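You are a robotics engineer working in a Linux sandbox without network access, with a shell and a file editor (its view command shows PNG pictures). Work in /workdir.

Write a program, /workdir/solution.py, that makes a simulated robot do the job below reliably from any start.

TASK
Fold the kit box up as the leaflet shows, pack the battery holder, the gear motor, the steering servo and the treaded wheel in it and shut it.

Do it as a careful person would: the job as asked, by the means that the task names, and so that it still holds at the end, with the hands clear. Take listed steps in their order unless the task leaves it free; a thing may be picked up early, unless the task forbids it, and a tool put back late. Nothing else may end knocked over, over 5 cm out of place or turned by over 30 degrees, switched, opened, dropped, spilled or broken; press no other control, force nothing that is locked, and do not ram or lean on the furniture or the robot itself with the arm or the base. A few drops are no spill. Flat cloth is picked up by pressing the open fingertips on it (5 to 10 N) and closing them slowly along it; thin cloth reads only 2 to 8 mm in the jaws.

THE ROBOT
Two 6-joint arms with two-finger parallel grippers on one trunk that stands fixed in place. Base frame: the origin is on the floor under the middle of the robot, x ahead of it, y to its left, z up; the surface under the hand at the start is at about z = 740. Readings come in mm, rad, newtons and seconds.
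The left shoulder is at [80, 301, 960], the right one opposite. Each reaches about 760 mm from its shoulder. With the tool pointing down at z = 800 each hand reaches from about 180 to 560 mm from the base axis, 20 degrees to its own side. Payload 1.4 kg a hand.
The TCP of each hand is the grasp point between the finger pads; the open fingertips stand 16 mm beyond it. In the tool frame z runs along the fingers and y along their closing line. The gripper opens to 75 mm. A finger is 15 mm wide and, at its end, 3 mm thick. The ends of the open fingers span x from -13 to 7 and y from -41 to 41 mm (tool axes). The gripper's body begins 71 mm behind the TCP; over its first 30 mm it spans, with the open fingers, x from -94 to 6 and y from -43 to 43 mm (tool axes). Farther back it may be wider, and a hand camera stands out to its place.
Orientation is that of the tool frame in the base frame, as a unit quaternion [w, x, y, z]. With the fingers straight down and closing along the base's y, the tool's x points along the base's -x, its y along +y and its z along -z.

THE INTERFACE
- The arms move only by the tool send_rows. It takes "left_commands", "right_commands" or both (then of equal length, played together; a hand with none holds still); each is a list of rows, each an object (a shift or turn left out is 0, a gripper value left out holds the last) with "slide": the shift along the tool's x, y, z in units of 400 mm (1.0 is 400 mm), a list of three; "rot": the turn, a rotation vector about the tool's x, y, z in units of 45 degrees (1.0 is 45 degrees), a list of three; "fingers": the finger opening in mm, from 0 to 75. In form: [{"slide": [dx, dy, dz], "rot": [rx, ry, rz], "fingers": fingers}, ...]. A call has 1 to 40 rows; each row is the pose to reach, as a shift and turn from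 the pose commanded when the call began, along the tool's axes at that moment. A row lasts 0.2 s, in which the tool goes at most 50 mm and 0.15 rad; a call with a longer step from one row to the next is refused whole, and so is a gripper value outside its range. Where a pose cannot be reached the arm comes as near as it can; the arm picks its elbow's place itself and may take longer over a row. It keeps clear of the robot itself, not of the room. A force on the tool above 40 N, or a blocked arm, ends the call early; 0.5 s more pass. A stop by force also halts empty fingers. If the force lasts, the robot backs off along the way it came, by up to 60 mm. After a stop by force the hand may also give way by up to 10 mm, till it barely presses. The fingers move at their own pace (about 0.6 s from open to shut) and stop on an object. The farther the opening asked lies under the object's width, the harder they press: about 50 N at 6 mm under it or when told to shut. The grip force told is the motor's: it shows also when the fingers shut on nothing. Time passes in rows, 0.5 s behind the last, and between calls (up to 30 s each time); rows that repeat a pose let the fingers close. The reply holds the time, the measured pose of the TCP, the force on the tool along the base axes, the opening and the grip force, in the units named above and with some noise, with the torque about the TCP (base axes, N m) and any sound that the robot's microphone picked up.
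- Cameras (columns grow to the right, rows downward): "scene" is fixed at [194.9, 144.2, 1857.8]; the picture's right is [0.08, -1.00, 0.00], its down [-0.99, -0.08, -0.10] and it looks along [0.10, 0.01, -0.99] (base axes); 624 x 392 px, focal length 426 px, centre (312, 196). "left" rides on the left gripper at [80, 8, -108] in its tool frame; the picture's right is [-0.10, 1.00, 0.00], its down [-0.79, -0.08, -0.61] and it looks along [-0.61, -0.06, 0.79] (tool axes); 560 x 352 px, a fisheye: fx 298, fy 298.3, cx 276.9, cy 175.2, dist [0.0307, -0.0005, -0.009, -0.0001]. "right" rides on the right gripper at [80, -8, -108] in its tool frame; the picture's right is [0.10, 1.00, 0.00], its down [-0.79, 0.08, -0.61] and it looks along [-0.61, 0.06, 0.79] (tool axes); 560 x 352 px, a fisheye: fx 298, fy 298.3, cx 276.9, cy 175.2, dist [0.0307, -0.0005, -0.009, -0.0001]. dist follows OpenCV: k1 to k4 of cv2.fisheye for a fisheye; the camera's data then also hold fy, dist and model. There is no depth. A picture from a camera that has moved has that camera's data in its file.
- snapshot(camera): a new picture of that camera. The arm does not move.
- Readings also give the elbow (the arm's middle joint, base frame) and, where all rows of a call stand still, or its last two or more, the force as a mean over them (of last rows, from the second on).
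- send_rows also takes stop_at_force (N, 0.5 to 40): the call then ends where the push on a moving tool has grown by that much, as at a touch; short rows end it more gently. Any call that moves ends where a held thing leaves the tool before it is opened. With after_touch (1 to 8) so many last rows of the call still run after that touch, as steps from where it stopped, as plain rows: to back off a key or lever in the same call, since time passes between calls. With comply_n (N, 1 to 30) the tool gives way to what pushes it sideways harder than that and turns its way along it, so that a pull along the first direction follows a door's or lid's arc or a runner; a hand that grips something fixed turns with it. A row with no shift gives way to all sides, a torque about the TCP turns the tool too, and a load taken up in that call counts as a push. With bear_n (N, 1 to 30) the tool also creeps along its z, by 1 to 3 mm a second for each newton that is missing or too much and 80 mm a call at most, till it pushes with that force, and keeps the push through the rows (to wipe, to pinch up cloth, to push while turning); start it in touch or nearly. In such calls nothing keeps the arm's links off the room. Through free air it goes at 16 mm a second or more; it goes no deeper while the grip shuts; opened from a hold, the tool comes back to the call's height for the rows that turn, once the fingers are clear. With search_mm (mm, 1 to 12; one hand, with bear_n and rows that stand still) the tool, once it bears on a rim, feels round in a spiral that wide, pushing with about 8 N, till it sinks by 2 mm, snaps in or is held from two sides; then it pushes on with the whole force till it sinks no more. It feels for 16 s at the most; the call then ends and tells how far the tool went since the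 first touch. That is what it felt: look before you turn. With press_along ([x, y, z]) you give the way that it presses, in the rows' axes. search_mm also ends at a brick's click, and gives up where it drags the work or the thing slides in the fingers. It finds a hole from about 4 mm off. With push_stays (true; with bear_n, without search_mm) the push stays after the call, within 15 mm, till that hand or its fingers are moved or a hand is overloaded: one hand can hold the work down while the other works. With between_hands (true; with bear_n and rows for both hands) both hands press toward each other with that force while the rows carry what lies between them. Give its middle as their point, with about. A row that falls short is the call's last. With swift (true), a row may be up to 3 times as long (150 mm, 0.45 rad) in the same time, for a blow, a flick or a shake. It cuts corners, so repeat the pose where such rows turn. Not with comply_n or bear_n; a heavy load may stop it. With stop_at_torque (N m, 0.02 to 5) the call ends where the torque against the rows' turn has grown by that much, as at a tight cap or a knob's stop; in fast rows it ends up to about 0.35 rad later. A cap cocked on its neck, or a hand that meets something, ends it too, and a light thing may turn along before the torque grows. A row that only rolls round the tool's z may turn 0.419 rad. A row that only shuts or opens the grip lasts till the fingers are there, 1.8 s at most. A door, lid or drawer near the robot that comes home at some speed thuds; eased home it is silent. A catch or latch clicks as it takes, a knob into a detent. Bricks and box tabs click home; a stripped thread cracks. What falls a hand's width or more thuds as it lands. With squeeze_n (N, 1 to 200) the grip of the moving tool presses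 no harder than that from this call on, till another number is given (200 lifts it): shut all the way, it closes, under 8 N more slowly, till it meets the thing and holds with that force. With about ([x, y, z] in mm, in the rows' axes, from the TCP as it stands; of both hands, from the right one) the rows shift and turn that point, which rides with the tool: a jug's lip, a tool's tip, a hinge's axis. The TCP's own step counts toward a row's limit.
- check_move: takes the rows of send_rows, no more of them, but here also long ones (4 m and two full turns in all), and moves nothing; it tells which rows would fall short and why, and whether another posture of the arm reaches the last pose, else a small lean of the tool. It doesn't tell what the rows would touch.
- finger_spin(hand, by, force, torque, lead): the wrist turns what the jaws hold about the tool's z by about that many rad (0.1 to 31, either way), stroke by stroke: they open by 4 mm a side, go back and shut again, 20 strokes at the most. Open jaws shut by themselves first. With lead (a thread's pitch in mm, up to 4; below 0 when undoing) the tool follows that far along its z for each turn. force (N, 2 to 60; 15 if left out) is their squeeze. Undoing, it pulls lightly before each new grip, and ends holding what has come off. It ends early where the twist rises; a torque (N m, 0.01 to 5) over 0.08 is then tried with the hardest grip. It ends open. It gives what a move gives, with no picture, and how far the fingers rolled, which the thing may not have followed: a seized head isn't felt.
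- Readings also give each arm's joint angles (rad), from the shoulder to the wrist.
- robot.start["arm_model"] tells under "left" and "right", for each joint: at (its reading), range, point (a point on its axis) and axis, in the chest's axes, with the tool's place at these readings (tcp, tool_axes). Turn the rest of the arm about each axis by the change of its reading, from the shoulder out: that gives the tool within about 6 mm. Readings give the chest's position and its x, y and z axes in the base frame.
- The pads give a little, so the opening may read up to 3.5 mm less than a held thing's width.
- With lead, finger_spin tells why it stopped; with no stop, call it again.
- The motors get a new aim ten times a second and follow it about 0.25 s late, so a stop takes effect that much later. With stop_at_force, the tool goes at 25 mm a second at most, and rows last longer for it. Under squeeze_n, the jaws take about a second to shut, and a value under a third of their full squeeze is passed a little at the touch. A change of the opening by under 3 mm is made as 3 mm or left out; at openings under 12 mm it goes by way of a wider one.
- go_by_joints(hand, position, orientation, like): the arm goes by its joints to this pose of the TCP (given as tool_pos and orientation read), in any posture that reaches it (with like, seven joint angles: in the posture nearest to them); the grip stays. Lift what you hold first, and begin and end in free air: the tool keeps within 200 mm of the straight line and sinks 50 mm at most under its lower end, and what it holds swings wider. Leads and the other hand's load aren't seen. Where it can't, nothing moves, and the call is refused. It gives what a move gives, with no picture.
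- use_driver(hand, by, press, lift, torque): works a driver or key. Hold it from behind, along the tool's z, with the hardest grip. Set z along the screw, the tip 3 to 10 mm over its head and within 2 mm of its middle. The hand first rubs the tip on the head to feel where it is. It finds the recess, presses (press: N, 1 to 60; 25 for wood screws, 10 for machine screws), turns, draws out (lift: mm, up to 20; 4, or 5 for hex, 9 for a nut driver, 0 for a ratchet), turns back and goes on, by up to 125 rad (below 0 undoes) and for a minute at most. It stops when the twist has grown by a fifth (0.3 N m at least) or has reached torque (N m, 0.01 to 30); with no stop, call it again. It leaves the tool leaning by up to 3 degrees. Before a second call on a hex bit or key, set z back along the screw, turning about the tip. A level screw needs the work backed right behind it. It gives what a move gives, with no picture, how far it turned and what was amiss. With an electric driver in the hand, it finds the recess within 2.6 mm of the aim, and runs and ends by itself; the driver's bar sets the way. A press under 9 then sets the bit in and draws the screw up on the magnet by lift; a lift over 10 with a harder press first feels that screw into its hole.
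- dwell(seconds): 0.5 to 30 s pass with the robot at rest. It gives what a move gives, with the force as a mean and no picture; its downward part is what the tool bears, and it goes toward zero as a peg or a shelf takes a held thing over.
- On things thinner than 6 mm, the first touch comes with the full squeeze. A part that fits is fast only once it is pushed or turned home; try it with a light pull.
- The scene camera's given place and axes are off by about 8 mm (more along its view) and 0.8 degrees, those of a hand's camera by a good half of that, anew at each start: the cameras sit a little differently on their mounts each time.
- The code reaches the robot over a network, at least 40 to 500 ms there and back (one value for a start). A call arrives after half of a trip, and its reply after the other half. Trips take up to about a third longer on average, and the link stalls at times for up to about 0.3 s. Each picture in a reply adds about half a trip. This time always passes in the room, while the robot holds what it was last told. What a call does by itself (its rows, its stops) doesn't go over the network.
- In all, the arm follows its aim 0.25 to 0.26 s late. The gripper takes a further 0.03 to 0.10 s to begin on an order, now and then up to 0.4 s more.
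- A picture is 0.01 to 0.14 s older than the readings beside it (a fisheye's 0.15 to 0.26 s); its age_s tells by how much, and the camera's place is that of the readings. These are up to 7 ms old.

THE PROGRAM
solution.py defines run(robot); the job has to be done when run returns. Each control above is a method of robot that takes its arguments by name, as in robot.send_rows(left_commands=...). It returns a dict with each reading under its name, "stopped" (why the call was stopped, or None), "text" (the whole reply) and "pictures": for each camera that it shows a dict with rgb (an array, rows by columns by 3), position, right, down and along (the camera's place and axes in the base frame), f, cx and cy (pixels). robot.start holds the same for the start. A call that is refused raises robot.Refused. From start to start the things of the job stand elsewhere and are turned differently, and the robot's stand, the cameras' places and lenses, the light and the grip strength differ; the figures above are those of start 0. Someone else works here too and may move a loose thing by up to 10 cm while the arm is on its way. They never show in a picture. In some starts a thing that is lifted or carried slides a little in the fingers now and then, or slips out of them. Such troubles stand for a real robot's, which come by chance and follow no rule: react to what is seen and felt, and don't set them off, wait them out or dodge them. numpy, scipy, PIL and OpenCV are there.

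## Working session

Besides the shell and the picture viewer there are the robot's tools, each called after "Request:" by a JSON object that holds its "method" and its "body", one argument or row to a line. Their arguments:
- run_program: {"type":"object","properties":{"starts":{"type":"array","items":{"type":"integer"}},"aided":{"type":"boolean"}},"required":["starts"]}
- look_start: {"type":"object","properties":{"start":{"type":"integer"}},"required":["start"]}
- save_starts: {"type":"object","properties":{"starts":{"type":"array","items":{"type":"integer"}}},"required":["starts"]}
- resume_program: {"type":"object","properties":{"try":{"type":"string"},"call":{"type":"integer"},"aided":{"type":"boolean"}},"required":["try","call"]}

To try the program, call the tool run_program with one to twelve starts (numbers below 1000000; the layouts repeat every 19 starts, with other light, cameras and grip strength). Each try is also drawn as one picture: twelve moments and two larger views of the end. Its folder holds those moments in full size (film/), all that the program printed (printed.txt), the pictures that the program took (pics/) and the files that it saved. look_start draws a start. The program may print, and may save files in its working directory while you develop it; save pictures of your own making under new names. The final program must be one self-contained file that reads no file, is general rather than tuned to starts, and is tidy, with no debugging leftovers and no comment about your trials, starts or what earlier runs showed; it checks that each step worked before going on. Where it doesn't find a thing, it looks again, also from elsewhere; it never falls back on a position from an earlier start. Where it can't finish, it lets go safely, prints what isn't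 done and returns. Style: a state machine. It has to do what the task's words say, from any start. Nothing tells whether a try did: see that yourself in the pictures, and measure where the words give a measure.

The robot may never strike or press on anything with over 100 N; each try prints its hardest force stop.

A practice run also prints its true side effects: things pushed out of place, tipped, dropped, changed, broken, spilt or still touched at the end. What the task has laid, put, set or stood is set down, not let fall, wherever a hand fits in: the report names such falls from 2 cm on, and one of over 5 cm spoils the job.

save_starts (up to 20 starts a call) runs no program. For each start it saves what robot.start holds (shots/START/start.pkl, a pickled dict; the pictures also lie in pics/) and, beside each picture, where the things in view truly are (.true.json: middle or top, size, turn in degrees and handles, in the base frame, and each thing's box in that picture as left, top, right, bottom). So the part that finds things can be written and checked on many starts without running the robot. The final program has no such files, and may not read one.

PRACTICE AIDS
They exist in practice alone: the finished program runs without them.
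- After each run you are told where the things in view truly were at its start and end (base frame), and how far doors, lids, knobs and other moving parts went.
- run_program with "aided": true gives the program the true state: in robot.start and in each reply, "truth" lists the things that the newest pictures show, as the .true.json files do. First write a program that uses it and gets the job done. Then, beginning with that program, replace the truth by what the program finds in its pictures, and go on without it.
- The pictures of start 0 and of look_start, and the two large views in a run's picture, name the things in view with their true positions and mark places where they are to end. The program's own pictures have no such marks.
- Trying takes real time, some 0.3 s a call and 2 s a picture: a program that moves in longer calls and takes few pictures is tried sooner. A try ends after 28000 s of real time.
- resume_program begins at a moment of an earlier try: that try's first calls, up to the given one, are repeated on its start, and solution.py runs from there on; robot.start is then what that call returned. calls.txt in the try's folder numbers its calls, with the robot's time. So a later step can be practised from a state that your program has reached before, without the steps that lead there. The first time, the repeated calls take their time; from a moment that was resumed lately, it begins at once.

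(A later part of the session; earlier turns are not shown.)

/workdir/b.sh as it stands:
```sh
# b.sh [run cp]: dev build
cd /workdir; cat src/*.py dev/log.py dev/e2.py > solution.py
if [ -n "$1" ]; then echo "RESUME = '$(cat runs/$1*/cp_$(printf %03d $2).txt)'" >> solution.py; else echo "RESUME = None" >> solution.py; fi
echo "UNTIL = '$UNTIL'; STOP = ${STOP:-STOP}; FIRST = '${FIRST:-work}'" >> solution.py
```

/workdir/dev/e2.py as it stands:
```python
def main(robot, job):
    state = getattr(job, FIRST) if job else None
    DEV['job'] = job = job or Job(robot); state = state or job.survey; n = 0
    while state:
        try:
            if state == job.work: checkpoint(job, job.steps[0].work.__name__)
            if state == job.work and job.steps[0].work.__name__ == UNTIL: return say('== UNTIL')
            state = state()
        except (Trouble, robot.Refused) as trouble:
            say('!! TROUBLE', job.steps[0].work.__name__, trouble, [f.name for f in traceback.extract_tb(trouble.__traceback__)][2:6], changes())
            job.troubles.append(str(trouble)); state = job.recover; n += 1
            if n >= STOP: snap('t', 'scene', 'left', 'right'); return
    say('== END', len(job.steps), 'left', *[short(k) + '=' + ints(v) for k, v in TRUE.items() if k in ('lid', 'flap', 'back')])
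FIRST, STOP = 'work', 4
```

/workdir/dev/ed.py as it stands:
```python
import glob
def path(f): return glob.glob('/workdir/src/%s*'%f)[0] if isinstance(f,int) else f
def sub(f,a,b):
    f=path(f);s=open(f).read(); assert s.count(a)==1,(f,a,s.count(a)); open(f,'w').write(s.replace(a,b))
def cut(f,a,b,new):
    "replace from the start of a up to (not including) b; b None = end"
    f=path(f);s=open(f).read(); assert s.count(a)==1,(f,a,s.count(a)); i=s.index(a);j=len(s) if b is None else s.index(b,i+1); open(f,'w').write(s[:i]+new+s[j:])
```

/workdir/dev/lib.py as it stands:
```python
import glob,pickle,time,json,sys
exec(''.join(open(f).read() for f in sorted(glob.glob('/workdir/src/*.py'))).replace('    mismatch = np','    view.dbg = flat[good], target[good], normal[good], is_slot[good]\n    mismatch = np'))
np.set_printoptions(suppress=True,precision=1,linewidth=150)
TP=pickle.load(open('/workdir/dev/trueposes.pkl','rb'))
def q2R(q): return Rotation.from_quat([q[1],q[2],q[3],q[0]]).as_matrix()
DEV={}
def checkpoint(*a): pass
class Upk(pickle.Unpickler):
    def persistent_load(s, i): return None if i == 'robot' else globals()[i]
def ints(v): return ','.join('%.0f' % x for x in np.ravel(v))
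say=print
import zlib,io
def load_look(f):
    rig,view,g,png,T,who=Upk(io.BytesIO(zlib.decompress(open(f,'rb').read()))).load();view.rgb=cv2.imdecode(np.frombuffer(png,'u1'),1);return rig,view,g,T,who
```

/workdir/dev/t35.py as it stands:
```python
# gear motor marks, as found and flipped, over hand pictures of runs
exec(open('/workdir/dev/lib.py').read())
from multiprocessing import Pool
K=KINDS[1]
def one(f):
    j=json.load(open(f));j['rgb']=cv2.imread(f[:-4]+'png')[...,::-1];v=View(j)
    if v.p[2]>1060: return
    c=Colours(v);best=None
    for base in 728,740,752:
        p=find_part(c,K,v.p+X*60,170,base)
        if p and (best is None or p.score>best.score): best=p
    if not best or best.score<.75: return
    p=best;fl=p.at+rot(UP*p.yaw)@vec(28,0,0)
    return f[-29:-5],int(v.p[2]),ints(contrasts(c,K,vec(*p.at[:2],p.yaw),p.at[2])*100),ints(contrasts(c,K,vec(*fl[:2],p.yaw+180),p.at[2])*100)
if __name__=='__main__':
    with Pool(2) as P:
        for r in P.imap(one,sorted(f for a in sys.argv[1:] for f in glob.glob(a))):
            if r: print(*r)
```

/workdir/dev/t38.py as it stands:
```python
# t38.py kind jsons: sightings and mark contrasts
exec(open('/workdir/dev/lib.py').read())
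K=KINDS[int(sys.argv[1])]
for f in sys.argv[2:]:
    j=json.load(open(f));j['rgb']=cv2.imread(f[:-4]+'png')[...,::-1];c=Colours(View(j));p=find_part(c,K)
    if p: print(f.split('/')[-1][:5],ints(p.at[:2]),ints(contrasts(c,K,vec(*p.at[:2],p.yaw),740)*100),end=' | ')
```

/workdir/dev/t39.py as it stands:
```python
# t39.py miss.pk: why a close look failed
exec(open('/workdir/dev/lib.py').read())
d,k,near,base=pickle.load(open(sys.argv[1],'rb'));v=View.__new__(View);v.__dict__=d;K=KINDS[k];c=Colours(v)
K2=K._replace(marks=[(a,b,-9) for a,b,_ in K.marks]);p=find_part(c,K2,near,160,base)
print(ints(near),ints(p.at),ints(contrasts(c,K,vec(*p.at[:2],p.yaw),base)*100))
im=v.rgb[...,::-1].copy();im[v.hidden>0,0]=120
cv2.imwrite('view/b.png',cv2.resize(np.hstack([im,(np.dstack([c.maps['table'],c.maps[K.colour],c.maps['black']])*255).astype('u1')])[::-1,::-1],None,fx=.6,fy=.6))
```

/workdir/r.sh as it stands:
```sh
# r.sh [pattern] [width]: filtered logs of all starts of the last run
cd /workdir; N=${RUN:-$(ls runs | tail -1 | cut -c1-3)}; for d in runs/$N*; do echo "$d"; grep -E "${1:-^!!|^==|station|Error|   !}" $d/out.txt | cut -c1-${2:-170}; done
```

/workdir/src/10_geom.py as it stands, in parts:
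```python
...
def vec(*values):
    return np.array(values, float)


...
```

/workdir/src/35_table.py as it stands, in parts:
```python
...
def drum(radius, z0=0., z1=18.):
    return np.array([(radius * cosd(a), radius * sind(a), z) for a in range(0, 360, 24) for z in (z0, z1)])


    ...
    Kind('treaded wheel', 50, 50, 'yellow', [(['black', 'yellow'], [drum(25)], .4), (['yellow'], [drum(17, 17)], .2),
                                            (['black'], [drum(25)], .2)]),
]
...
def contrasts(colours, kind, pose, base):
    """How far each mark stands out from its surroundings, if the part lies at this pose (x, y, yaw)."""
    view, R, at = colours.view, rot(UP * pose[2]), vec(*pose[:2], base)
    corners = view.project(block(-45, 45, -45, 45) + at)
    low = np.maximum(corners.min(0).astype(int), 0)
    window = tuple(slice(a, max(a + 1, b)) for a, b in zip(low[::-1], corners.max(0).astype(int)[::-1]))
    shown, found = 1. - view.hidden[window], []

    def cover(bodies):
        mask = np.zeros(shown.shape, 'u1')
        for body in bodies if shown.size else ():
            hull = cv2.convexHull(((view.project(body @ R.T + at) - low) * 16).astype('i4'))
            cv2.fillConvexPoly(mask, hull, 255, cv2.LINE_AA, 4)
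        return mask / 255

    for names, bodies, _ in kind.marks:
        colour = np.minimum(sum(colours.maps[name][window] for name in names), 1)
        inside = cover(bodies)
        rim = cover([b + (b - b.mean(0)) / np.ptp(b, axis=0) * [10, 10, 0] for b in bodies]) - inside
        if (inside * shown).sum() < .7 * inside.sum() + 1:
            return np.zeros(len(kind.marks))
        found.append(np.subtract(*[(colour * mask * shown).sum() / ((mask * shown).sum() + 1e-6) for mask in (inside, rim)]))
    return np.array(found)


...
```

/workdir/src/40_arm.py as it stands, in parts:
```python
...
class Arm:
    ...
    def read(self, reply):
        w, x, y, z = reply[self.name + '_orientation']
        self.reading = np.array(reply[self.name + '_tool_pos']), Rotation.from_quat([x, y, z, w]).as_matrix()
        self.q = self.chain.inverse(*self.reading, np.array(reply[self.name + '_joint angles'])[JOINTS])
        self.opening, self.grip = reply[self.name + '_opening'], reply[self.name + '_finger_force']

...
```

View /workdir/view/b.png

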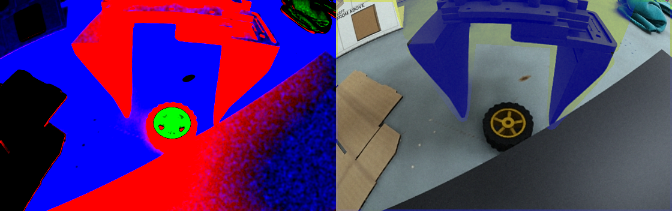

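```bash
cd /workdir && export OMP_NUM_THREADS=1 OPENBLAS_NUM_THREADS=1 && python3 - <<'E'
exec(open('/workdir/dev/ed.py').read())
sub(35,"    for names, bodies, _ in kind.marks:\n","    for (names, bodies, _), against in zip(kind.marks, (1, 1, .4)):\n")
sub(35,"found.append(np.subtract(*[(colour * mask * shown).sum() / ((mask * shown).sum() + 1e-6) for mask in (inside, rim)]))","found.append(vec(1, -against) @ [(colour * mask * shown).sum() / ((mask * shown).sum() + 1e-6) for mask in (inside, rim)])")
sub(35,"(['black'], [drum(25)], .2)","(['black'], [drum(25)], .0)")
E
python3 dev/t39.py runs/104_start20/miss048.pk; python3 dev/t38.py 3 $(ls runs/103_start34/pics/*t.json | sed -n '3,14p'); echo; python3 dev/t38.py 3 $(ls runs/102_start33/pics/*t.json | sed -n 3,16p) $(ls runs/102_start33/pics/*t.json | tail -18); echo; python3 dev/t35.py 'runs/102_start3[13]/pics/*left.json' | head -8
```

```text
222,-348,740 222,-347,740 54,83,40
005_l 379,330 40,65,5 | 007_l 714,-354 58,67,33 | 017_r 684,-352 67,76,39 | 019_r 669,-355 63,81,37 | 022_r 670,-353 63,80,35 | 025_r 704,-357 65,67,57 | 034_l 379,330 41,66,5 | 036_l 717,-361 56,52,33 | 
005_l 378,-510 66,65,43 | 007_l 480,261 50,42,11 | 010_l 472,289 48,60,5 | 012_l 456,289 41,48,3 | 015_r 347,-521 86,70,50 | 020_r 349,-478 78,89,42 | 022_r 347,-491 48,77,34 | 044_r 359,-494 87,73,56 | 430_l 524,343 50,48,7 | 434_l 520,339 50,46,8 | 449_r 386,-68 46,58,0 | 466_r 387,-68 46,58,0 | 469_r 373,-480 87,87,49 | 473_r 376,-481 83,90,52 | 482_r 330,-149 82,60,37 | 
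02_start31/pics/010_left 1046 81,33,45 81,0,1
02_start31/pics/028_left 951 91,50,55 91,0,2
02_start31/pics/032_left 892 94,30,51 94,0,1
02_start31/pics/422_left 934 90,39,53 90,0,1
02_start31/pics/424_left 877 92,17,53 92,0,1
02_start33/pics/025_left 947 92,42,47 92,0,1
02_start33/pics/030_left 886 94,16,47 94,0,1
02_start33/pics/430_left 932 90,38,52 0,0,0
```

```bash
cd /workdir && python3 - <<'E'
exec(open('/workdir/dev/ed.py').read())
sub(35,"(['black'], [drum(25)], .0)","(['black'], [drum(25)], .22)")
E
STOP=5 sh b.sh; python3 -c "import ast;ast.parse(open('solution.py').read())"
```

```text
(no output)
```

Request:
{"method": "run_program", "body": {
  "starts": [39,53,41,43,47,48,55,56],
  "aided": true
}}

```text
start 39: the program ran to its end; ended at 1290 s after 500 calls; force stops 0; side effects: none; picture: runs/105_start39/film.png
truly, at the start (base frame, mm): kit box middle [306.0, -58.0, 741.0], turned 33.0 degrees; battery holder middle [518.0, -86.0, 749.0], turned -89.0 degrees; kit box inside top [305.0, -56.0, 743.0], turned 33.0 degrees; gear motor middle [324.0, 287.0, 749.0], turned 41.0 degrees; steering servo middle [413.0, 170.0, 749.0], turned 109.0 degrees; treaded wheel middle [225.0, -349.0, 749.0], turned 178.0 degrees; kit box front wall middle [364.0, -146.0, 741.0], turned to -0.0 degrees (shut 90.0, open 0.0); kit box wall top middle [379.0, -169.0, 741.0], turned to -0.0 degrees (shut 90.0, open 0.0); kit box left side middle [214.0, -119.0, 741.0], turned to 0.0 degrees (shut 90.0, open 0.0); kit box left front ear middle [273.0, -208.0, 741.0], turned to -0.0 degrees (shut 90.0, open 0.0); kit box inner wall middle [394.0, -191.0, 741.0], turned to -0.0 degrees (shut 90.0, open 0.0); kit box right side middle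 [398.0, 3.0, 741.0], turned to 0.0 degrees (shut 90.0, open 0.0); kit box right front ear middle [457.0, -87.0, 741.0], turned to -0.0 degrees (shut 90.0, open 0.0); kit box back wall middle [248.0, 30.0, 741.0], turned to -0.0 degrees (shut 90.0, open 0.0); kit box left back ear middle [156.0, -31.0, 741.0], turned to 0.0 degrees (shut 90.0, open 0.0); kit box right back ear middle [340.0, 91.0, 741.0], turned to 0.0 degrees (shut 90.0, open 0.0)
truly, at the end (base frame, mm): kit box inside top [390.0, -96.0, 743.0], turned 6.0 degrees; steering servo middle [346.0, -67.0, 752.0], turned -175.0 degrees; kit box wall top middle [398.0, -175.0, 790.0], turned to 81.1 degrees (shut 90.0, open 0.0); kit box front wall middle [399.0, -179.0, 766.0], turned to 89.5 degrees (shut 90.0, open 0.0); kit box lid flap middle [398.0, -167.0, 763.0], turned to 84.7 degrees (shut 90.0, open 0.0); kit box left side middle [304.0, -107.0, 766.0], turned to 89.7 degrees (shut 90.0, open 0.0); kit box left lid wing middle [312.0, -101.0, 768.0], turned to 101.8 degrees (shut 90.0, open 0.0); kit box lid middle [389.0, -90.0, 786.0], turned to 94.9 degrees (shut 90.0, open 0.0); kit box right lid wing middle [467.0, -84.0, 768.0], turned to 101.4 degrees (shut 90.0, open 0.0); kit box right side middle [476.0, -88.0, 766.0], turned to 89.7 degrees (shut 90.0, open 0.0); kit box back wall middle [381.0, -15.0, 766.0], turned to 87.6 degrees (shut 90.0, open 0.0)
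truly, parts that move: kit box front wall turns from 90 (shut) to 0 (open) degrees: -0 at the start, -0.1 to 90.8 on the way, 89.5 at the end; kit box wall top turns from 90 (shut) to 0 (open) degrees: -0 at the start, -0 to 97.8 on the way, 81.1 at the end; kit box left side turns from 90 (shut) to 0 (open) degrees: 0 at the start, 0 to 158.4 on the way, 89.7 at the end; kit box left front ear turns from 90 (shut) to 0 (open) degrees: -0 at the start, -70.1 to 166.4 on the way, 89.6 at the end; kit box inner wall turns from 90 (shut) to 0 (open) degrees: -0 at the start, -0 to 115.7 on the way, 98 at the end; kit box right side turns from 90 (shut) to 0 (open) degrees: 0 at the start, 0 to 154.3 on the way, 89.7 at the end; kit box right front ear turns from 90 (shut) to 0 (open) degrees: -0 at the start, -56.8 to 157.9 on the way, 89.6 at the end; kit box back wall turns from 90 (shut) to 0 (open) degrees: -0 at the start, -3.8 to 90.6 on the way, 87.6 at the end
The box is folded, packed and shut.

start 53: the program ran to its end; ended at 1146 s after 453 calls; force stops 0; side effects: none; picture: runs/105_start53/film.png
truly, at the start (base frame, mm): kit box middle [433.0, -92.0, 741.0], turned 1.0 degrees; battery holder middle [367.0, -353.0, 749.0], turned 80.0 degrees; kit box inside top [433.0, -90.0, 743.0], turned 1.0 degrees; gear motor middle [383.0, 347.0, 749.0], turned 145.0 degrees; steering servo middle [647.0, 94.0, 749.0], turned 30.0 degrees; treaded wheel middle [714.0, -365.0, 749.0], turned 68.0 degrees; kit box left front ear middle [324.0, -201.0, 741.0], turned to -0.0 degrees (shut 90.0, open 0.0); kit box left side middle [322.0, -94.0, 741.0], turned to 0.0 degrees (shut 90.0, open 0.0); kit box front wall middle [435.0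, -197.0, 741.0], turned to -0.0 degrees (shut 90.0, open 0.0); kit box wall top middle [435.0, -225.0, 741.0], turned to -0.0 degrees (shut 90.0, open 0.0); kit box inner wall middle [436.0, -252.0, 741.0], turned to 0.0 degrees (shut 90.0, open 0.0); kit box left back ear middle [321.0, 12.0, 741.0], turned to 0.0 degrees (shut 90.0, open 0.0); kit box back wall middle [431.0, 14.0, 741.0], turned to -0.0 degrees (shut 90.0, open 0.0); kit box lid flap middle [428.0, 210.0, 741.0], turned to 0.0 degrees (shut 90.0, open 0.0); kit box right front ear middle [545.0, -197.0, 741.0], turned to -0.0 degrees (shut 90.0, open 0.0); kit box right side middle [544.0, -90.0, 741.0], turned to 0.0 degrees (shut 90.0, open 0.0)
truly, at the end (base frame, mm): kit box inside top [389.0, -103.0, 743.0], turned 3.0 degrees; steering servo middle [346.0, -66.0, 752.0], turned 4.0 degrees; kit box wall top middle [393.0, -183.0, 790.0], turned to 80.1 degrees (shut 90.0, open 0.0); kit box front wall middle [393.0, -186.0, 766.0], turned to 89.5 degrees (shut 90.0, open 0.0); kit box lid flap middle [393.0, -175.0, 763.0], turned to 84.7 degrees (shut 90.0, open 0.0); kit box left side middle [302.0, -110.0, 766.0], turned to 89.7 degrees (shut 90.0, open 0.0); kit box left lid wing middle [310.0, -104.0, 768.0], turned to 101.7 degrees (shut 90.0, open 0.0); kit box lid middle [388.0, -98.0, 786.0], turned to 94.9 degrees (shut 90.0, open 0.0); kit box right side middle [475.0, -99.0, 766.0], turned to 89.7 degrees (shut 90.0, open 0.0); kit box back wall middle [384.0, -22.0, 766.0], turned to 87.6 degrees (shut 90.0, open 0.0)
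truly, parts that move: kit box left front ear turns from 90 (shut) to 0 (open) degrees: -0 at the start, -70.6 to 167.1 on the way, 89.6 at the end; kit box left side turns from 90 (shut) to 0 (open) degrees: 0 at the start, 0 to 158.6 on the way, 89.7 at the end; kit box front wall turns from 90 (shut) to 0 (open) degrees: -0 at the start, -0.1 to 90.8 on the way, 89.5 at the end; kit box wall top turns from 90 (shut) to 0 (open) degrees: -0 at the start, -0 to 104.1 on the way, 80.1 at the end; kit box inner wall turns from 90 (shut) to 0 (open) degrees: 0 at the start, -1.9 to 113.4 on the way, 99 at the end; kit box left back ear turns from 90 (shut) to 0 (open) degrees: 0 at the start, -70.6 to 164.5 on the way, 89.8 at the end; kit box back wall turns from 90 (shut) to 0 (open) degrees: -0 at the start, -4.9 to 90.6 on the way, 87.6 at the end; kit box lid flap turns from 90 (shut) to 0 (open) degrees: 0 at the start, 0 to 107.9 on the way, 84.7 at the end
The box is folded, packed and shut.

start 41: the program ran to its end; ended at 1340 s after 511 calls; force stops 0; side effects: none; picture: runs/105_start41/film.png
truly, at the start (base frame, mm): kit box middle [357.0, -132.0, 741.0], turned -9.0 degrees; battery holder middle [438.0, -417.0, 749.0], turned 53.0 degrees; kit box inside top [357.0, -130.0, 743.0], turned -9.0 degrees; gear motor middle [441.0, 262.0, 749.0], turned -70.0 degrees; steering servo middle [284.0, 199.0, 749.0], turned -140.0 degrees; treaded wheel middle [612.0, -343.0, 749.0], turned 178.0 degrees; kit box inner wall middle [332.0, -290.0, 741.0], turned to 0.0 degrees (shut 90.0, open 0.0); kit box left back ear middle [265.0, -11.0, 741.0], turned to 0.0 degrees (shut 90.0, open 0.0); kit box wall top middle [336.0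, -263.0, 741.0], turned to -0.0 degrees (shut 90.0, open 0.0); kit box left lid wing middle [291.0, 91.0, 741.0], turned to 0.0 degrees (shut 90.0, open 0.0); kit box front wall middle [340.0, -236.0, 741.0], turned to -0.0 degrees (shut 90.0, open 0.0); kit box right front ear middle [449.0, -255.0, 741.0], turned to -0.0 degrees (shut 90.0, open 0.0); kit box back wall middle [374.0, -27.0, 741.0], turned to -0.0 degrees (shut 90.0, open 0.0); kit box lid middle [390.0, 72.0, 741.0], turned to 0.0 degrees (shut 90.0, open 0.0); kit box left side middle [248.0, -114.0, 741.0], turned to 0.0 degrees (shut 90.0, open 0.0); kit box left front ear middle [231.0, -220.0, 741.0], turned to -0.0 degrees (shut 90.0, open 0.0)
truly, at the end (base frame, mm): kit box middle [382.0, -92.0, 741.0], turned 7.0 degrees; kit box inside top [382.0, -90.0, 743.0], turned 7.0 degrees; kit box wall top middle [391.0, -170.0, 790.0], turned to 80.2 degrees (shut 90.0, open 0.0); kit box front wall middle [392.0, -173.0, 766.0], turned to 89.5 degrees (shut 90.0, open 0.0); kit box inner wall middle [391.0, -166.0, 767.0], turned to 98.9 degrees (shut 90.0, open 0.0); kit box lid flap middle [390.0, -162.0, 763.0], turned to 84.8 degrees (shut 90.0, open 0.0); kit box left side middle [296.0, -102.0, 766.0], turned to 89.7 degrees (shut 90.0, open 0.0); kit box left lid wing middle [304.0, -97.0, 768.0], turned to 102.5 degrees (shut 90.0, open 0.0); kit box lid middle [381.0, -85.0, 786.0], turned to 94.9 degrees (shut 90.0, open 0.0); kit box right side middle [468.0, -82.0, 766.0], turned to 89.7 degrees (shut 90.0, open 0.0); kit box back wall middle [372.0, -10.0, 766.0], turned to 87.6 degrees (shut 90.0, open 0.0)
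truly, parts that move: kit box inner wall turns from 90 (shut) to 0 (open) degrees: 0 at the start, 0 to 117.6 on the way, 98.9 at the end; kit box left back ear turns from 90 (shut) to 0 (open) degrees: 0 at the start, -33.7 to 163.7 on the way, 89.5 at the end; kit box wall top turns from 90 (shut) to 0 (open) degrees: -0 at the start, -0 to 97.9 on the way, 80.2 at the end; kit box left lid wing turns from 90 (shut) to 0 (open) degrees: 0 at the start, 0 to 172 on the way, 102.5 at the end; kit box front wall turns from 90 (shut) to 0 (open) degrees: -0 at the start, -0.1 to 90.8 on the way, 89.5 at the end; kit box right front ear turns from 90 (shut) to 0 (open) degrees: -0 at the start, -28.7 to 162.4 on the way, 89.6 at the end; kit box back wall turns from 90 (shut) to 0 (open) degrees: -0 at the start, -5 to 90.6 on the way, 87.6 at the end; kit box lid turns from 90 (shut) to 0 (open) degrees: 0 at the start, -0.5 to 94.9 on the way, 94.9 at the end
The box is folded, packed and shut.

start 43: the program ran to its end; ended at 1106 s after 476 calls; force stops 0; side effects: none; picture: runs/105_start43/film.png
truly, at the start (base frame, mm): kit box middle [409.0, -2.0, 742.0], turned -179.0 degrees; battery holder middle [398.0, -366.0, 749.0], turned 170.0 degrees; kit box inside top [409.0, -4.0, 743.0], turned -179.0 degrees; gear motor middle [461.0, 406.0, 749.0], turned -178.0 degrees; steering servo middle [490.0, 295.0, 749.0], turned -8.0 degrees; treaded wheel middle [624.0, -322.0, 749.0], turned 85.0 degrees; kit box right lid wing middle [311.0, -213.0, 741.0], turned to 0.0 degrees (shut 90.0, open 0.0); kit box right front ear middle [297.0, 104.0, 742.0], turned to 0.0 degrees (shut 90.0, open 0.0); kit box right back ear middle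 [299.0, -109.0, 742.0], turned to -0.0 degrees (shut 90.0, open 0.0); kit box right side middle [298.0, -4.0, 742.0], turned to -0.0 degrees (shut 90.0, open 0.0); kit box lid middle [411.0, -208.0, 741.0], turned to 0.1 degrees (shut 90.0, open 0.0); kit box back wall middle [410.0, -108.0, 742.0], turned to -0.1 degrees (shut 90.0, open 0.0); kit box front wall middle [407.0, 104.0, 742.0], turned to 0.0 degrees (shut 90.0, open 0.0); kit box wall top middle [407.0, 131.0, 742.0], turned to 0.0 degrees (shut 90.0, open 0.0); kit box inner wall middle [407.0, 158.0, 742.0], turned to 0.0 degrees (shut 90.0, open 0.0); kit box lid flap middle [412.0, -304.0, 741.0], turned to -0.0 degrees (shut 90.0, open 0.0)
truly, at the end (base frame, mm): kit box middle [387.0, 103.0, 741.0], turned 174.0 degrees; kit box inside top [386.0, 101.0, 743.0], turned 174.0 degrees; kit box wall top middle [395.0, 181.0, 790.0], turned to 80.0 degrees (shut 90.0, open 0.0); kit box front wall middle [395.0, 184.0, 766.0], turned to 89.5 degrees (shut 90.0, open 0.0); kit box inner wall middle [394.0, 177.0, 767.0], turned to 99.1 degrees (shut 90.0, open 0.0); kit box lid flap middle [394.0, 173.0, 763.0], turned to 84.8 degrees (shut 90.0, open 0.0); kit box right side middle [300.0, 112.0, 766.0], turned to 89.7 degrees (shut 90.0, open 0.0); kit box right lid wing middle [308.0, 106.0, 768.0], turned to 101.7 degrees (shut 90.0, open 0.0); kit box lid middle [386.0, 96.0, 786.0], turned to 94.9 degrees (shut 90.0, open 0.0); kit box right back ear middle [319.0, 31.0, 766.0], turned to 89.8 degrees (shut 90.0, open 0.0); kit box left side middle [473.0, 94.0, 766.0], turned to 89.7 degrees (shut 90.0, open 0.0); kit box back wall middle [378.0, 21.0, 766.0], turned to 87.6 degrees (shut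 90.0, open 0.0)
truly, parts that move: kit box right lid wing turns from 90 (shut) to 0 (open) degrees: 0 at the start, 0 to 172 on the way, 101.7 at the end; kit box right front ear turns from 90 (shut) to 0 (open) degrees: 0 at the start, -36.7 to 165.7 on the way, 89.6 at the end; kit box right back ear turns from 90 (shut) to 0 (open) degrees: -0 at the start, -37.2 to 163.6 on the way, 89.8 at the end; kit box right side turns from 90 (shut) to 0 (open) degrees: -0 at the start, -0 to 150.9 on the way, 89.7 at the end; kit box lid turns from 90 (shut) to 0 (open) degrees: 0.1 at the start, -0.3 to 94.9 on the way, 94.9 at the end; kit box back wall turns from 90 (shut) to 0 (open) degrees: -0.1 at the start, -4.8 to 90.6 on the way, 87.6 at the end; kit box front wall turns from 90 (shut) to 0 (open) degrees: 0 at the start, -0.1 to 90.8 on the way, 89.5 at the end; kit box wall top turns from 90 (shut) to 0 (open) degrees: 0 at the start, 0 to 97.5 on the way, 80 at the end
The box is folded, packed and shut.

start 47: the program ran to its end; ended at 1148 s after 500 calls; force stops 0; side effects: none; picture: runs/105_start47/film.png
truly, at the start (base frame, mm): kit box middle [418.0, -112.0, 742.0], turned 1.0 degrees; battery holder middle [367.0, -378.0, 749.0], turned 114.0 degrees; kit box inside top [418.0, -110.0, 743.0], turned 1.0 degrees; gear motor middle [481.0, 283.0, 749.0], turned 23.0 degrees; steering servo middle [623.0, 207.0, 749.0], turned 88.0 degrees; treaded wheel middle [544.0, -383.0, 749.0], turned -37.0 degrees; kit box left front ear middle [310.0, -221.0, 742.0], turned to 0.0 degrees (shut 90.0, open 0.0); kit box inner wall middle [422.0, -272.0, 742.0], turned to 0.0 degrees (shut 90.0, open 0.0); kit box wall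 top middle [421.0, -245.0, 742.0], turned to 0.0 degrees (shut 90.0, open 0.0); kit box front wall middle [420.0, -218.0, 742.0], turned to 0.0 degrees (shut 90.0, open 0.0); kit box left side middle [308.0, -114.0, 742.0], turned to -0.0 degrees (shut 90.0, open 0.0); kit box right front ear middle [531.0, -217.0, 742.0], turned to 0.0 degrees (shut 90.0, open 0.0); kit box lid flap middle [413.0, 190.0, 741.0], turned to -0.0 degrees (shut 90.0, open 0.0); kit box right side middle [529.0, -110.0, 742.0], turned to -0.0 degrees (shut 90.0, open 0.0); kit box left back ear middle [306.0, -9.0, 742.0], turned to -0.0 degrees (shut 90.0, open 0.0); kit box back wall middle [416.0, -6.0, 742.0], turned to -0.1 degrees (shut 90.0, open 0.0)
truly, at the end (base frame, mm): battery holder middle [421.0, -139.0, 752.0], turned -174.0 degrees; kit box inside top [382.0, -103.0, 743.0], turned 6.0 degrees; steering servo middle [337.0, -72.0, 752.0], turned -173.0 degrees; treaded wheel middle [342.0, -138.0, 752.0], turned -28.0 degrees; kit box wall top middle [390.0, -183.0, 790.0], turned to 80.0 degrees (shut 90.0, open 0.0); kit box front wall middle [390.0, -186.0, 766.0], turned to 89.5 degrees (shut 90.0, open 0.0); kit box inner wall middle [389.0, -179.0, 767.0], turned to 99.1 degrees (shut 90.0, open 0.0); kit box lid flap middle [389.0, -175.0, 763.0], turned to 84.8 degrees (shut 90.0, open 0.0); kit box left side middle [296.0, -114.0, 766.0], turned to 89.7 degrees (shut 90.0, open 0.0); kit box left lid wing middle [303.0, -108.0, 768.0], turned to 101.6 degrees (shut 90.0, open 0.0); kit box lid middle [381.0, -98.0, 786.0], turned to 94.9 degrees (shut 90.0, open 0.0); kit box right lid wing middle [459.0, -92.0, 768.0], turned to 101.5 degrees (shut 90.0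, open 0.0); kit box right side middle [468.0, -96.0, 766.0], turned to 89.7 degrees (shut 90.0, open 0.0); kit box back wall middle [373.0, -23.0, 766.0], turned to 87.6 degrees (shut 90.0, open 0.0); kit box right back ear middle [433.0, -21.0, 766.0], turned to 89.7 degrees (shut 90.0, open 0.0)
truly, parts that move: kit box left front ear turns from 90 (shut) to 0 (open) degrees: 0 at the start, -48.2 to 166.8 on the way, 89.6 at the end; kit box inner wall turns from 90 (shut) to 0 (open) degrees: 0 at the start, -1.1 to 116.9 on the way, 99.1 at the end; kit box wall top turns from 90 (shut) to 0 (open) degrees: 0 at the start, 0 to 103.4 on the way, 80 at the end; kit box front wall turns from 90 (shut) to 0 (open) degrees: 0 at the start, -0.1 to 90.8 on the way, 89.5 at the end; kit box left side turns from 90 (shut) to 0 (open) degrees: -0 at the start, -0 to 154.3 on the way, 89.7 at the end; kit box right front ear turns from 90 (shut) to 0 (open) degrees: 0 at the start, -52.1 to 159.5 on the way, 89.6 at the end; kit box lid flap turns from 90 (shut) to 0 (open) degrees: -0 at the start, -0 to 113.6 on the way, 84.8 at the end; kit box right side turns from 90 (shut) to 0 (open) degrees: -0 at the start, -0 to 153 on the way, 89.7 at the end
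The box is folded, packed and shut.

start 48: the program ran to its end; ended at 1049 s after 436 calls; force stops 0; side effects: none; picture: runs/105_start48/film.png
truly, at the start (base frame, mm): kit box middle [446.0, 37.0, 741.0], turned -24.0 degrees; battery holder middle [640.0, -201.0, 749.0], turned 88.0 degrees; kit box inside top [446.0, 39.0, 743.0], turned -24.0 degrees; gear motor middle [403.0, 413.0, 749.0], turned 2.0 degrees; steering servo middle [606.0, 405.0, 749.0], turned -2.0 degrees; treaded wheel middle [363.0, -279.0, 749.0], turned 70.0 degrees; kit box left back ear middle [387.0, 178.0, 741.0], turned to 0.0 degrees (shut 90.0, open 0.0); kit box left side middle [344.0, 82.0, 741.0], turned to 0.0 degrees (shut 90.0, open 0.0); kit box left lid wing middle [438.0, 269.0, 741.0], turned to 0.0 degrees (shut 90.0, open 0.0); kit box left front ear middle [301.0, -16.0, 741.0], turned to -0.0 degrees (shut 90.0, open 0.0); kit box back wall middle [488.0, 134.0, 741.0], turned to -0.0 degrees (shut 90.0, open 0.0); kit box inner wall middle [381.0, -109.0, 741.0], turned to 0.0 degrees (shut 90.0, open 0.0); kit box wall top middle [392.0, -85.0, 741.0], turned to -0.0 degrees (shut 90.0, open 0.0); kit box front wall middle [403.0, -60.0, 741.0], turned to -0.0 degrees (shut 90.0, open 0.0); kit box lid middle [529.0, 226.0, 741.0], turned to 0.0 degrees (shut 90.0, open 0.0); kit box lid flap middle [568.0, 314.0, 741.0], turned to 0.0 degrees (shut 90.0, open 0.0)
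truly, at the end (base frame, mm): kit box inside top [400.0, -109.0, 743.0], turned 2.0 degrees; steering servo middle [357.0, -71.0, 752.0], turned 1.0 degrees; kit box wall top middle [403.0, -189.0, 790.0], turned to 79.8 degrees (shut 90.0, open 0.0); kit box front wall middle [403.0, -192.0, 766.0], turned to 89.5 degrees (shut 90.0, open 0.0); kit box lid flap middle [403.0, -180.0, 763.0], turned to 84.8 degrees (shut 90.0, open 0.0); kit box left side middle [314.0, -113.0, 766.0], turned to 89.7 degrees (shut 90.0, open 0.0); kit box left lid wing middle [322.0, -108.0, 768.0], turned to 101.6 degrees (shut 90.0, open 0.0); kit box lid middle [400.0, -103.0, 786.0], turned to 94.9 degrees (shut 90.0, open 0.0); kit box right side middle [487.0, -107.0, 766.0], turned to 89.7 degrees (shut 90.0, open 0.0); kit box back wall middle [397.0, -28.0, 766.0], turned to 87.6 degrees (shut 90.0, open 0.0)
truly, parts that move: kit box left back ear turns from 90 (shut) to 0 (open) degrees: 0 at the start, -37.6 to 164.4 on the way, 89.7 at the end; kit box left side turns from 90 (shut) to 0 (open) degrees: 0 at the start, 0 to 151.1 on the way, 89.7 at the end; kit box left lid wing turns from 90 (shut) to 0 (open) degrees: 0 at the start, 0 to 172 on the way, 101.6 at the end; kit box left front ear turns from 90 (shut) to 0 (open) degrees: -0 at the start, -37.1 to 166.2 on the way, 89.6 at the end; kit box back wall turns from 90 (shut) to 0 (open) degrees: -0 at the start, -6 to 90.6 on the way, 87.6 at the end; kit box inner wall turns from 90 (shut) to 0 (open) degrees: 0 at the start, -0.1 to 116 on the way, 99.3 at the end; kit box wall top turns from 90 (shut) to 0 (open) degrees: -0 at the start, -0 to 98.1 on the way, 79.8 at the end; kit box front wall turns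 from 90 (shut) to 0 (open) degrees: -0 at the start, -0.1 to 90.8 on the way, 89.5 at the end
The box is folded, packed and shut.

start 55: the program ran to its end; ended at 1289 s after 481 calls; force stops 0; side effects: none; picture: runs/105_start55/film.png
truly, at the start (base frame, mm): kit box middle [401.0, 50.0, 741.0], turned -3.0 degrees; battery holder middle [462.0, -311.0, 749.0], turned 110.0 degrees; kit box inside top [401.0, 52.0, 743.0], turned -3.0 degrees; gear motor middle [498.0, 188.0, 752.0], turned 62.0 degrees; steering servo middle [234.0, 377.0, 749.0], turned -71.0 degrees; treaded wheel middle [510.0, -88.0, 752.0], turned 166.0 degrees; kit box left back ear middle [296.0, 161.0, 741.0], turned to 0.0 degrees (shut 90.0, open 0.0); kit box back wall middle [407.0, 155.0, 741.0], turned to -0.0 degrees (shut 90.0, open 0.0); kit box left lid wing middle [312.0, 265.0, 741.0], turned to 0.0 degrees (shut 90.0, open 0.0); kit box lid middle [412.0, 256.0, 741.0], turned to 0.0 degrees (shut 90.0, open 0.0); kit box left side middle [290.0, 56.0, 741.0], turned to 0.0 degrees (shut 90.0, open 0.0); kit box right back ear middle [517.0, 149.0, 741.0], turned to 0.0 degrees (shut 90.0, open 0.0); kit box right lid wing middle [513.0, 253.0, 741.0], turned to 0.0 degrees (shut 90.0, open 0.0); kit box lid flap middle [418.0, 352.0, 741.0], turned to -0.0 degrees (shut 90.0, open 0.0); kit box left front ear middle [284.0, -51.0, 742.0], turned to -0.0 degrees (shut 90.0, open 0.0); kit box right side middle [511.0, 44.0, 741.0], turned to 0.0 degrees (shut 90.0, open 0.0)
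truly, at the end (base frame, mm): kit box middle [394.0, -117.0, 741.0], turned 4.0 degrees; kit box inside top [394.0, -115.0, 743.0], turned 4.0 degrees; steering servo middle [352.0, -80.0, 752.0], turned 6.0 degrees; kit box wall top middle [400.0, -195.0, 790.0], turned to 79.7 degrees (shut 90.0, open 0.0); kit box front wall middle [400.0, -198.0, 766.0], turned to 89.5 degrees (shut 90.0, open 0.0); kit box inner wall middle [400.0, -191.0, 767.0], turned to 99.4 degrees (shut 90.0, open 0.0); kit box lid flap middle [399.0, -187.0, 763.0], turned to 84.7 degrees (shut 90.0, open 0.0); kit box left side middle [308.0, -123.0, 766.0], turned to 89.7 degrees (shut 90.0, open 0.0); kit box left lid wing middle [316.0, -118.0, 768.0], turned to 101.8 degrees (shut 90.0, open 0.0); kit box lid middle [394.0, -110.0, 786.0], turned to 94.9 degrees (shut 90.0, open 0.0); kit box right side middle [481.0, -110.0, 766.0], turned to 89.7 degrees (shut 90.0, open 0.0); kit box back wall middle [388.0, -34.0, 766.0], turned to 87.6 degrees (shut 90.0, open 0.0)
truly, parts that move: kit box left back ear turns from 90 (shut) to 0 (open) degrees: 0 at the start, -50.1 to 164.5 on the way, 89.8 at the end; kit box back wall turns from 90 (shut) to 0 (open) degrees: -0 at the start, -4.9 to 90.6 on the way, 87.6 at the end; kit box left lid wing turns from 90 (shut) to 0 (open) degrees: 0 at the start, 0 to 172 on the way, 101.8 at the end; kit box lid turns from 90 (shut) to 0 (open) degrees: 0 at the start, -0.4 to 94.9 on the way, 94.9 at the end; kit box left side turns from 90 (shut) to 0 (open) degrees: 0 at the start, 0 to 154.7 on the way, 89.7 at the end; kit box right back ear turns from 90 (shut) to 0 (open) degrees: 0 at the start, -47.8 to 161.2 on the way, 89.7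 at the end; kit box right lid wing turns from 90 (shut) to 0 (open) degrees: 0 at the start, 0 to 172 on the way, 102.4 at the end; kit box lid flap turns from 90 (shut) to 0 (open) degrees: -0 at the start, -0 to 110 on the way, 84.7 at the end
The box is folded, packed and shut.

start 56: the program ran to its end; ended at 1317 s after 533 calls; force stops 0; side effects: none; picture: runs/105_start56/film.png
truly, at the start (base frame, mm): kit box middle [513.0, 57.0, 741.0], turned 15.0 degrees; battery holder middle [694.0, -358.0, 749.0], turned 42.0 degrees; kit box inside top [513.0, 58.0, 743.0], turned 15.0 degrees; gear motor middle [471.0, 306.0, 752.0], turned 48.0 degrees; steering servo middle [614.0, 319.0, 749.0], turned 90.0 degrees; treaded wheel middle [297.0, -175.0, 749.0], turned 145.0 degrees; kit box lid flap middle [434.0, 348.0, 741.0], turned to 0.0 degrees (shut 90.0, open 0.0); kit box left lid wing middle [362.0, 232.0, 741.0], turned to 0.0 degrees (shut 90.0, open 0.0); kit box lid middle [459.0, 256.0, 741.0], turned to 0.0 degrees (shut 90.0, open 0.0); kit box right lid wing middle [555.0, 285.0, 741.0], turned to 0.0 degrees (shut 90.0, open 0.0)
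truly, at the end (base frame, mm): kit box middle [393.0, -112.0, 741.0], turned 3.0 degrees; battery holder middle [430.0, -148.0, 752.0], turned 3.0 degrees; kit box inside top [393.0, -111.0, 743.0], turned 3.0 degrees; gear motor middle [310.0, 393.0, 749.0], turned 22.0 degrees; steering servo middle [419.0, 433.0, 749.0], turned 20.0 degrees; treaded wheel middle [316.0, -450.0, 749.0], turned 84.0 degrees; kit box wall top middle [397.0, -191.0, 790.0], turned to 79.7 degrees (shut 90.0, open 0.0); kit box lid flap middle [381.0, 124.0, 889.0], turned to 48.8 degrees (shut 90.0, open 0.0); kit box front wall middle [397.0, -194.0, 766.0], turned to 89.5 degrees (shut 90.0, open 0.0); kit box left side middle [306.0, -117.0, 766.0], turned to 88.6 degrees (shut 90.0, open 0.0); kit box lid middle [384.0, 65.0, 821.0], turned to 0.1 degrees (shut 90.0, open 0.0); kit box left lid wing middle [306.0, 52.0, 837.0], turned to 102.2 degrees (shut 90.0, open 0.0); kit box right lid wing middle [462.0, 60.0, 837.0], turned to 102.3 degrees (shut 90.0, open 0.0); kit box left back ear middle [329.0, -39.0, 766.0], turned to 93.1 degrees (shut 90.0, open 0.0); kit box right side middle [480.0, -108.0, 766.0], turned to 88.6 degrees (shut 90.0, open 0.0); kit box back wall middle [388.0, -12.0, 757.0], turned to 39.6 degrees (shut 90.0, open 0.0)
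truly, parts that move: kit box lid flap turns from 90 (shut) to 0 (open) degrees: 0 at the start, 0 to 131.2 on the way, 48.8 at the end; kit box left lid wing turns from 90 (shut) to 0 (open) degrees: 0 at the start, 0 to 172 on the way, 102.2 at the end; kit box lid turns from 90 (shut) to 0 (open) degrees: 0 at the start, -0.7 to 10.3 on the way, 0.1 at the end; kit box right lid wing turns from 90 (shut) to 0 (open) degrees: 0 at the start, 0 to 172 on the way, 102.3 at the end; kit box left front ear turns from 90 (shut) to 0 (open) degrees: -0 at the start, -41.1 to 166.4 on the way, 89.9 at the end; kit box left back ear turns from 90 (shut) to 0 (open) degrees: 0 at the start, -41.1 to 164.3 on the way, 93.1 at the end; kit box back wall turns from 90 (shut) to 0 (open) degrees: -0 at the start, -5.7 to 90.6 on the way, 39.6 at the end; kit box left side turns from 90 (shut) to 0 (open) degrees: -0 at the start, -0 to 150.3 on the way, 88.6 at the end
```

```bash
cd /workdir; sh r.sh "^!!|== END|Error" 190
```

```text
runs/105_start39
!! TROUBLE fold_sides a move was cut short ['fold_sides', 'crease_in_stages', 'bend', 'go'] 
== END 0 left back=88 flap=85 lid=95
runs/105_start41
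!! TROUBLE shut the lid does not go right down ['shut', 'press_lid', 'check'] 
!! TROUBLE shut the lid does not go right down ['shut', 'press_lid', 'check'] 
!! TROUBLE shut the lid does not go right down ['shut', 'press_lid', 'check'] 
== END 0 left back=88 lid=95 flap=85
runs/105_start43
== END 0 left lid=95 back=88 flap=85
runs/105_start47
== END 0 left flap=85 back=88 lid=95
runs/105_start48
== END 0 left back=88 lid=95 flap=85
runs/105_start53
== END 0 left back=88 flap=85 lid=95
runs/105_start55
== END 0 left back=88 lid=95 flap=85
runs/105_start56
!! TROUBLE pack the gear motor is not where it was ['pack', 'pack_part', 'move_part', 'pick_up'] 
!! TROUBLE pack the gear motor is not where it was ['pack', 'pack_part', 'move_part', 'pick_up'] 
!! TROUBLE pack the gear motor is not where it was ['pack', 'pack_part', 'move_part', 'pick_up'] 
!! TROUBLE pack the gear motor is not where it was ['pack', 'pack_part', 'move_part', 'pick_up'] 
!! TROUBLE pack the gear motor is not where it was ['pack', 'pack_part', 'move_part', 'pick_up'] 
```

```bash
cd /workdir; ls runs/105_start56 | head -60; wc -l src/*; tail -30 runs/105_start56/out.txt | cut -c1-220
```

```text
L072.pkl
L074.pkl
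L077.pkl
L079.pkl
L081.pkl
L084.pkl
L086.pkl
L088.pkl
L091.pkl
L094.pkl
L104.pkl
L112.pkl
L121.pkl
L130.pkl
L132.pkl
L143.pkl
L151.pkl
L159.pkl
L168.pkl
L170.pkl
L181.pkl
L185.pkl
L194.pkl
L206.pkl
L219.pkl
L242.pkl
L257.pkl
L261.pkl
L270.pkl
L281.pkl
L283.pkl
L285.pkl
L288.pkl
L291.pkl
L299.pkl
L307.pkl
L309.pkl
L317.pkl
L325.pkl
L334.pkl
L336.pkl
L344.pkl
L352.pkl
L361.pkl
L363.pkl
L380.pkl
L382.pkl
L397.pkl
L429.pkl
L461.pkl
L493.pkl
L525.pkl
calls.txt
cp_091.txt
cp_168.txt
cp_206.txt
cp_257.txt
cp_288.txt
cp_361.txt
cp_380.txt
   88 src/10_geom.py
  123 src/20_model.py
  187 src/30_vision.py
  162 src/35_table.py
  479 src/40_arm.py
   73 src/44_survey.py
   59 src/45_place.py
  224 src/46_parts.py
   87 src/47_plan.py
  250 src/50_fold.py
  121 src/60_lid.py
  178 src/70_run.py
 2031 total
#503 l rise -58,510,49 e1,1,-0 r0,0,-0 F-1,0,1 o62 
#504 l rise -58,510,69 e1,1,-0 r0,0,-0 F0,0,2 o62 
#505 l rise -58,510,89 e0,1,-0 r0,0,0 F0,1,2 o62 
#506 l rise -58,510,109 e0,1,0 r0,0,0 F0,1,2 o62 
#507 l park -123,433,230 e-1,0,-0 r0,0,-0 F0,-1,1 o75 
#508 l park -133,243,230 e-2,0,-0 r0,0,0 F1,-1,0 o75 
#510 l park -73,240,230 e0,-1,-2 r0,0,-0 F-1,1,-0 o75 
#512 l park -63,430,230 e0,0,1 r0,0,-0 F-1,0,-0 o75 
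#514 l park -123,433,230 e1,0,0 r0,0,0 F0,1,0 o75 
#516 r park -146,-17,230 e0,2,-1 r0,0,-0 F1,1,1 o75 
#518 r park -86,-20,230 e-1,-1,-1 r0,0,0 F-1,-1,-1 o75 
#520 r park -96,-210,230 e-1,-2,0 r0,0,-0 F-1,0,-2 o75 
#522 r park -156,-207,230 e0,-1,-0 r0,0,-0 F1,0,1 o75 
L523 l take_stock 480/0.99/-358 d-185,-60,1 r0,0,42 boxerr-76,23,-0 be- 87~3(93) top 74~2(80)
L523 r take_stock 130/0.43/-7 d0,0,0 r0,0,0 boxerr-76,23,-0 fe- 85~2(90) be- 87~3(93) s+ 94~2(89) top 74~2(80)
L523 r take_stock 98/0.28/579 d0,0,0 r0,0,0 boxerr-76,23,-0 be- 87~3(93) top 74~2(80)
L523 r take_stock 124/1.00/-15 d-80,23,1 r0,0,-0 boxerr4,4,-0 be- 87~3(93) top 74~2(80)
L523 r take_stock 273/1.00/-140 d2,-1,1 r0,-1,0 boxerr3,5,-0 fe- 85~2(90) be- 87~3(93) top 74~2(80)
L523 l take_stock 417/1.00/-353 d3,0,1 r0,0,0 boxerr2,5,-0 fe- 85~2(90) be- 87~3(93) top 74~2(80) lid 5~2(0)
L523 l take_stock 297/1.00/-235 d-1,0,0 r0,1,0 boxerr2,5,-0 fe- 85~2(90) be- 87~3(93) top 74~2(80)
== CP 523 pack sag 0,1,-1,1,0,-0 -1,1,-2,1,0,-1
#524 r inspect -15,-10,150 e1,1,2 r0,0,-0 F2,1,0 o75 
L525 r inspect 237/1.00/-122 d-1,-2,-1 r0,0,0 boxerr2,6,-0 fe- 85~2(90) be- 87~3(93) top 74~2(80)
   inside holder 35,-37,92
#526 r park -155,-206,230 e0,-1,0 r0,0,0 F0,0,-0 o75 
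#527 l still_there -69,506,95 e-2,0,-2 r0,1,-0 F-1,0,-0 o75 
   part gear motor 313,401 moved 1,2,0 1 119 left (180, 12)
#529 l pick_up -57,511,37 e-1,-1,-1 r0,0,-0 F0,0,-0 o46 
!! TROUBLE pack the gear motor is not where it was ['pack', 'pack_part', 'move_part', 'pick_up'] 
    t 
```

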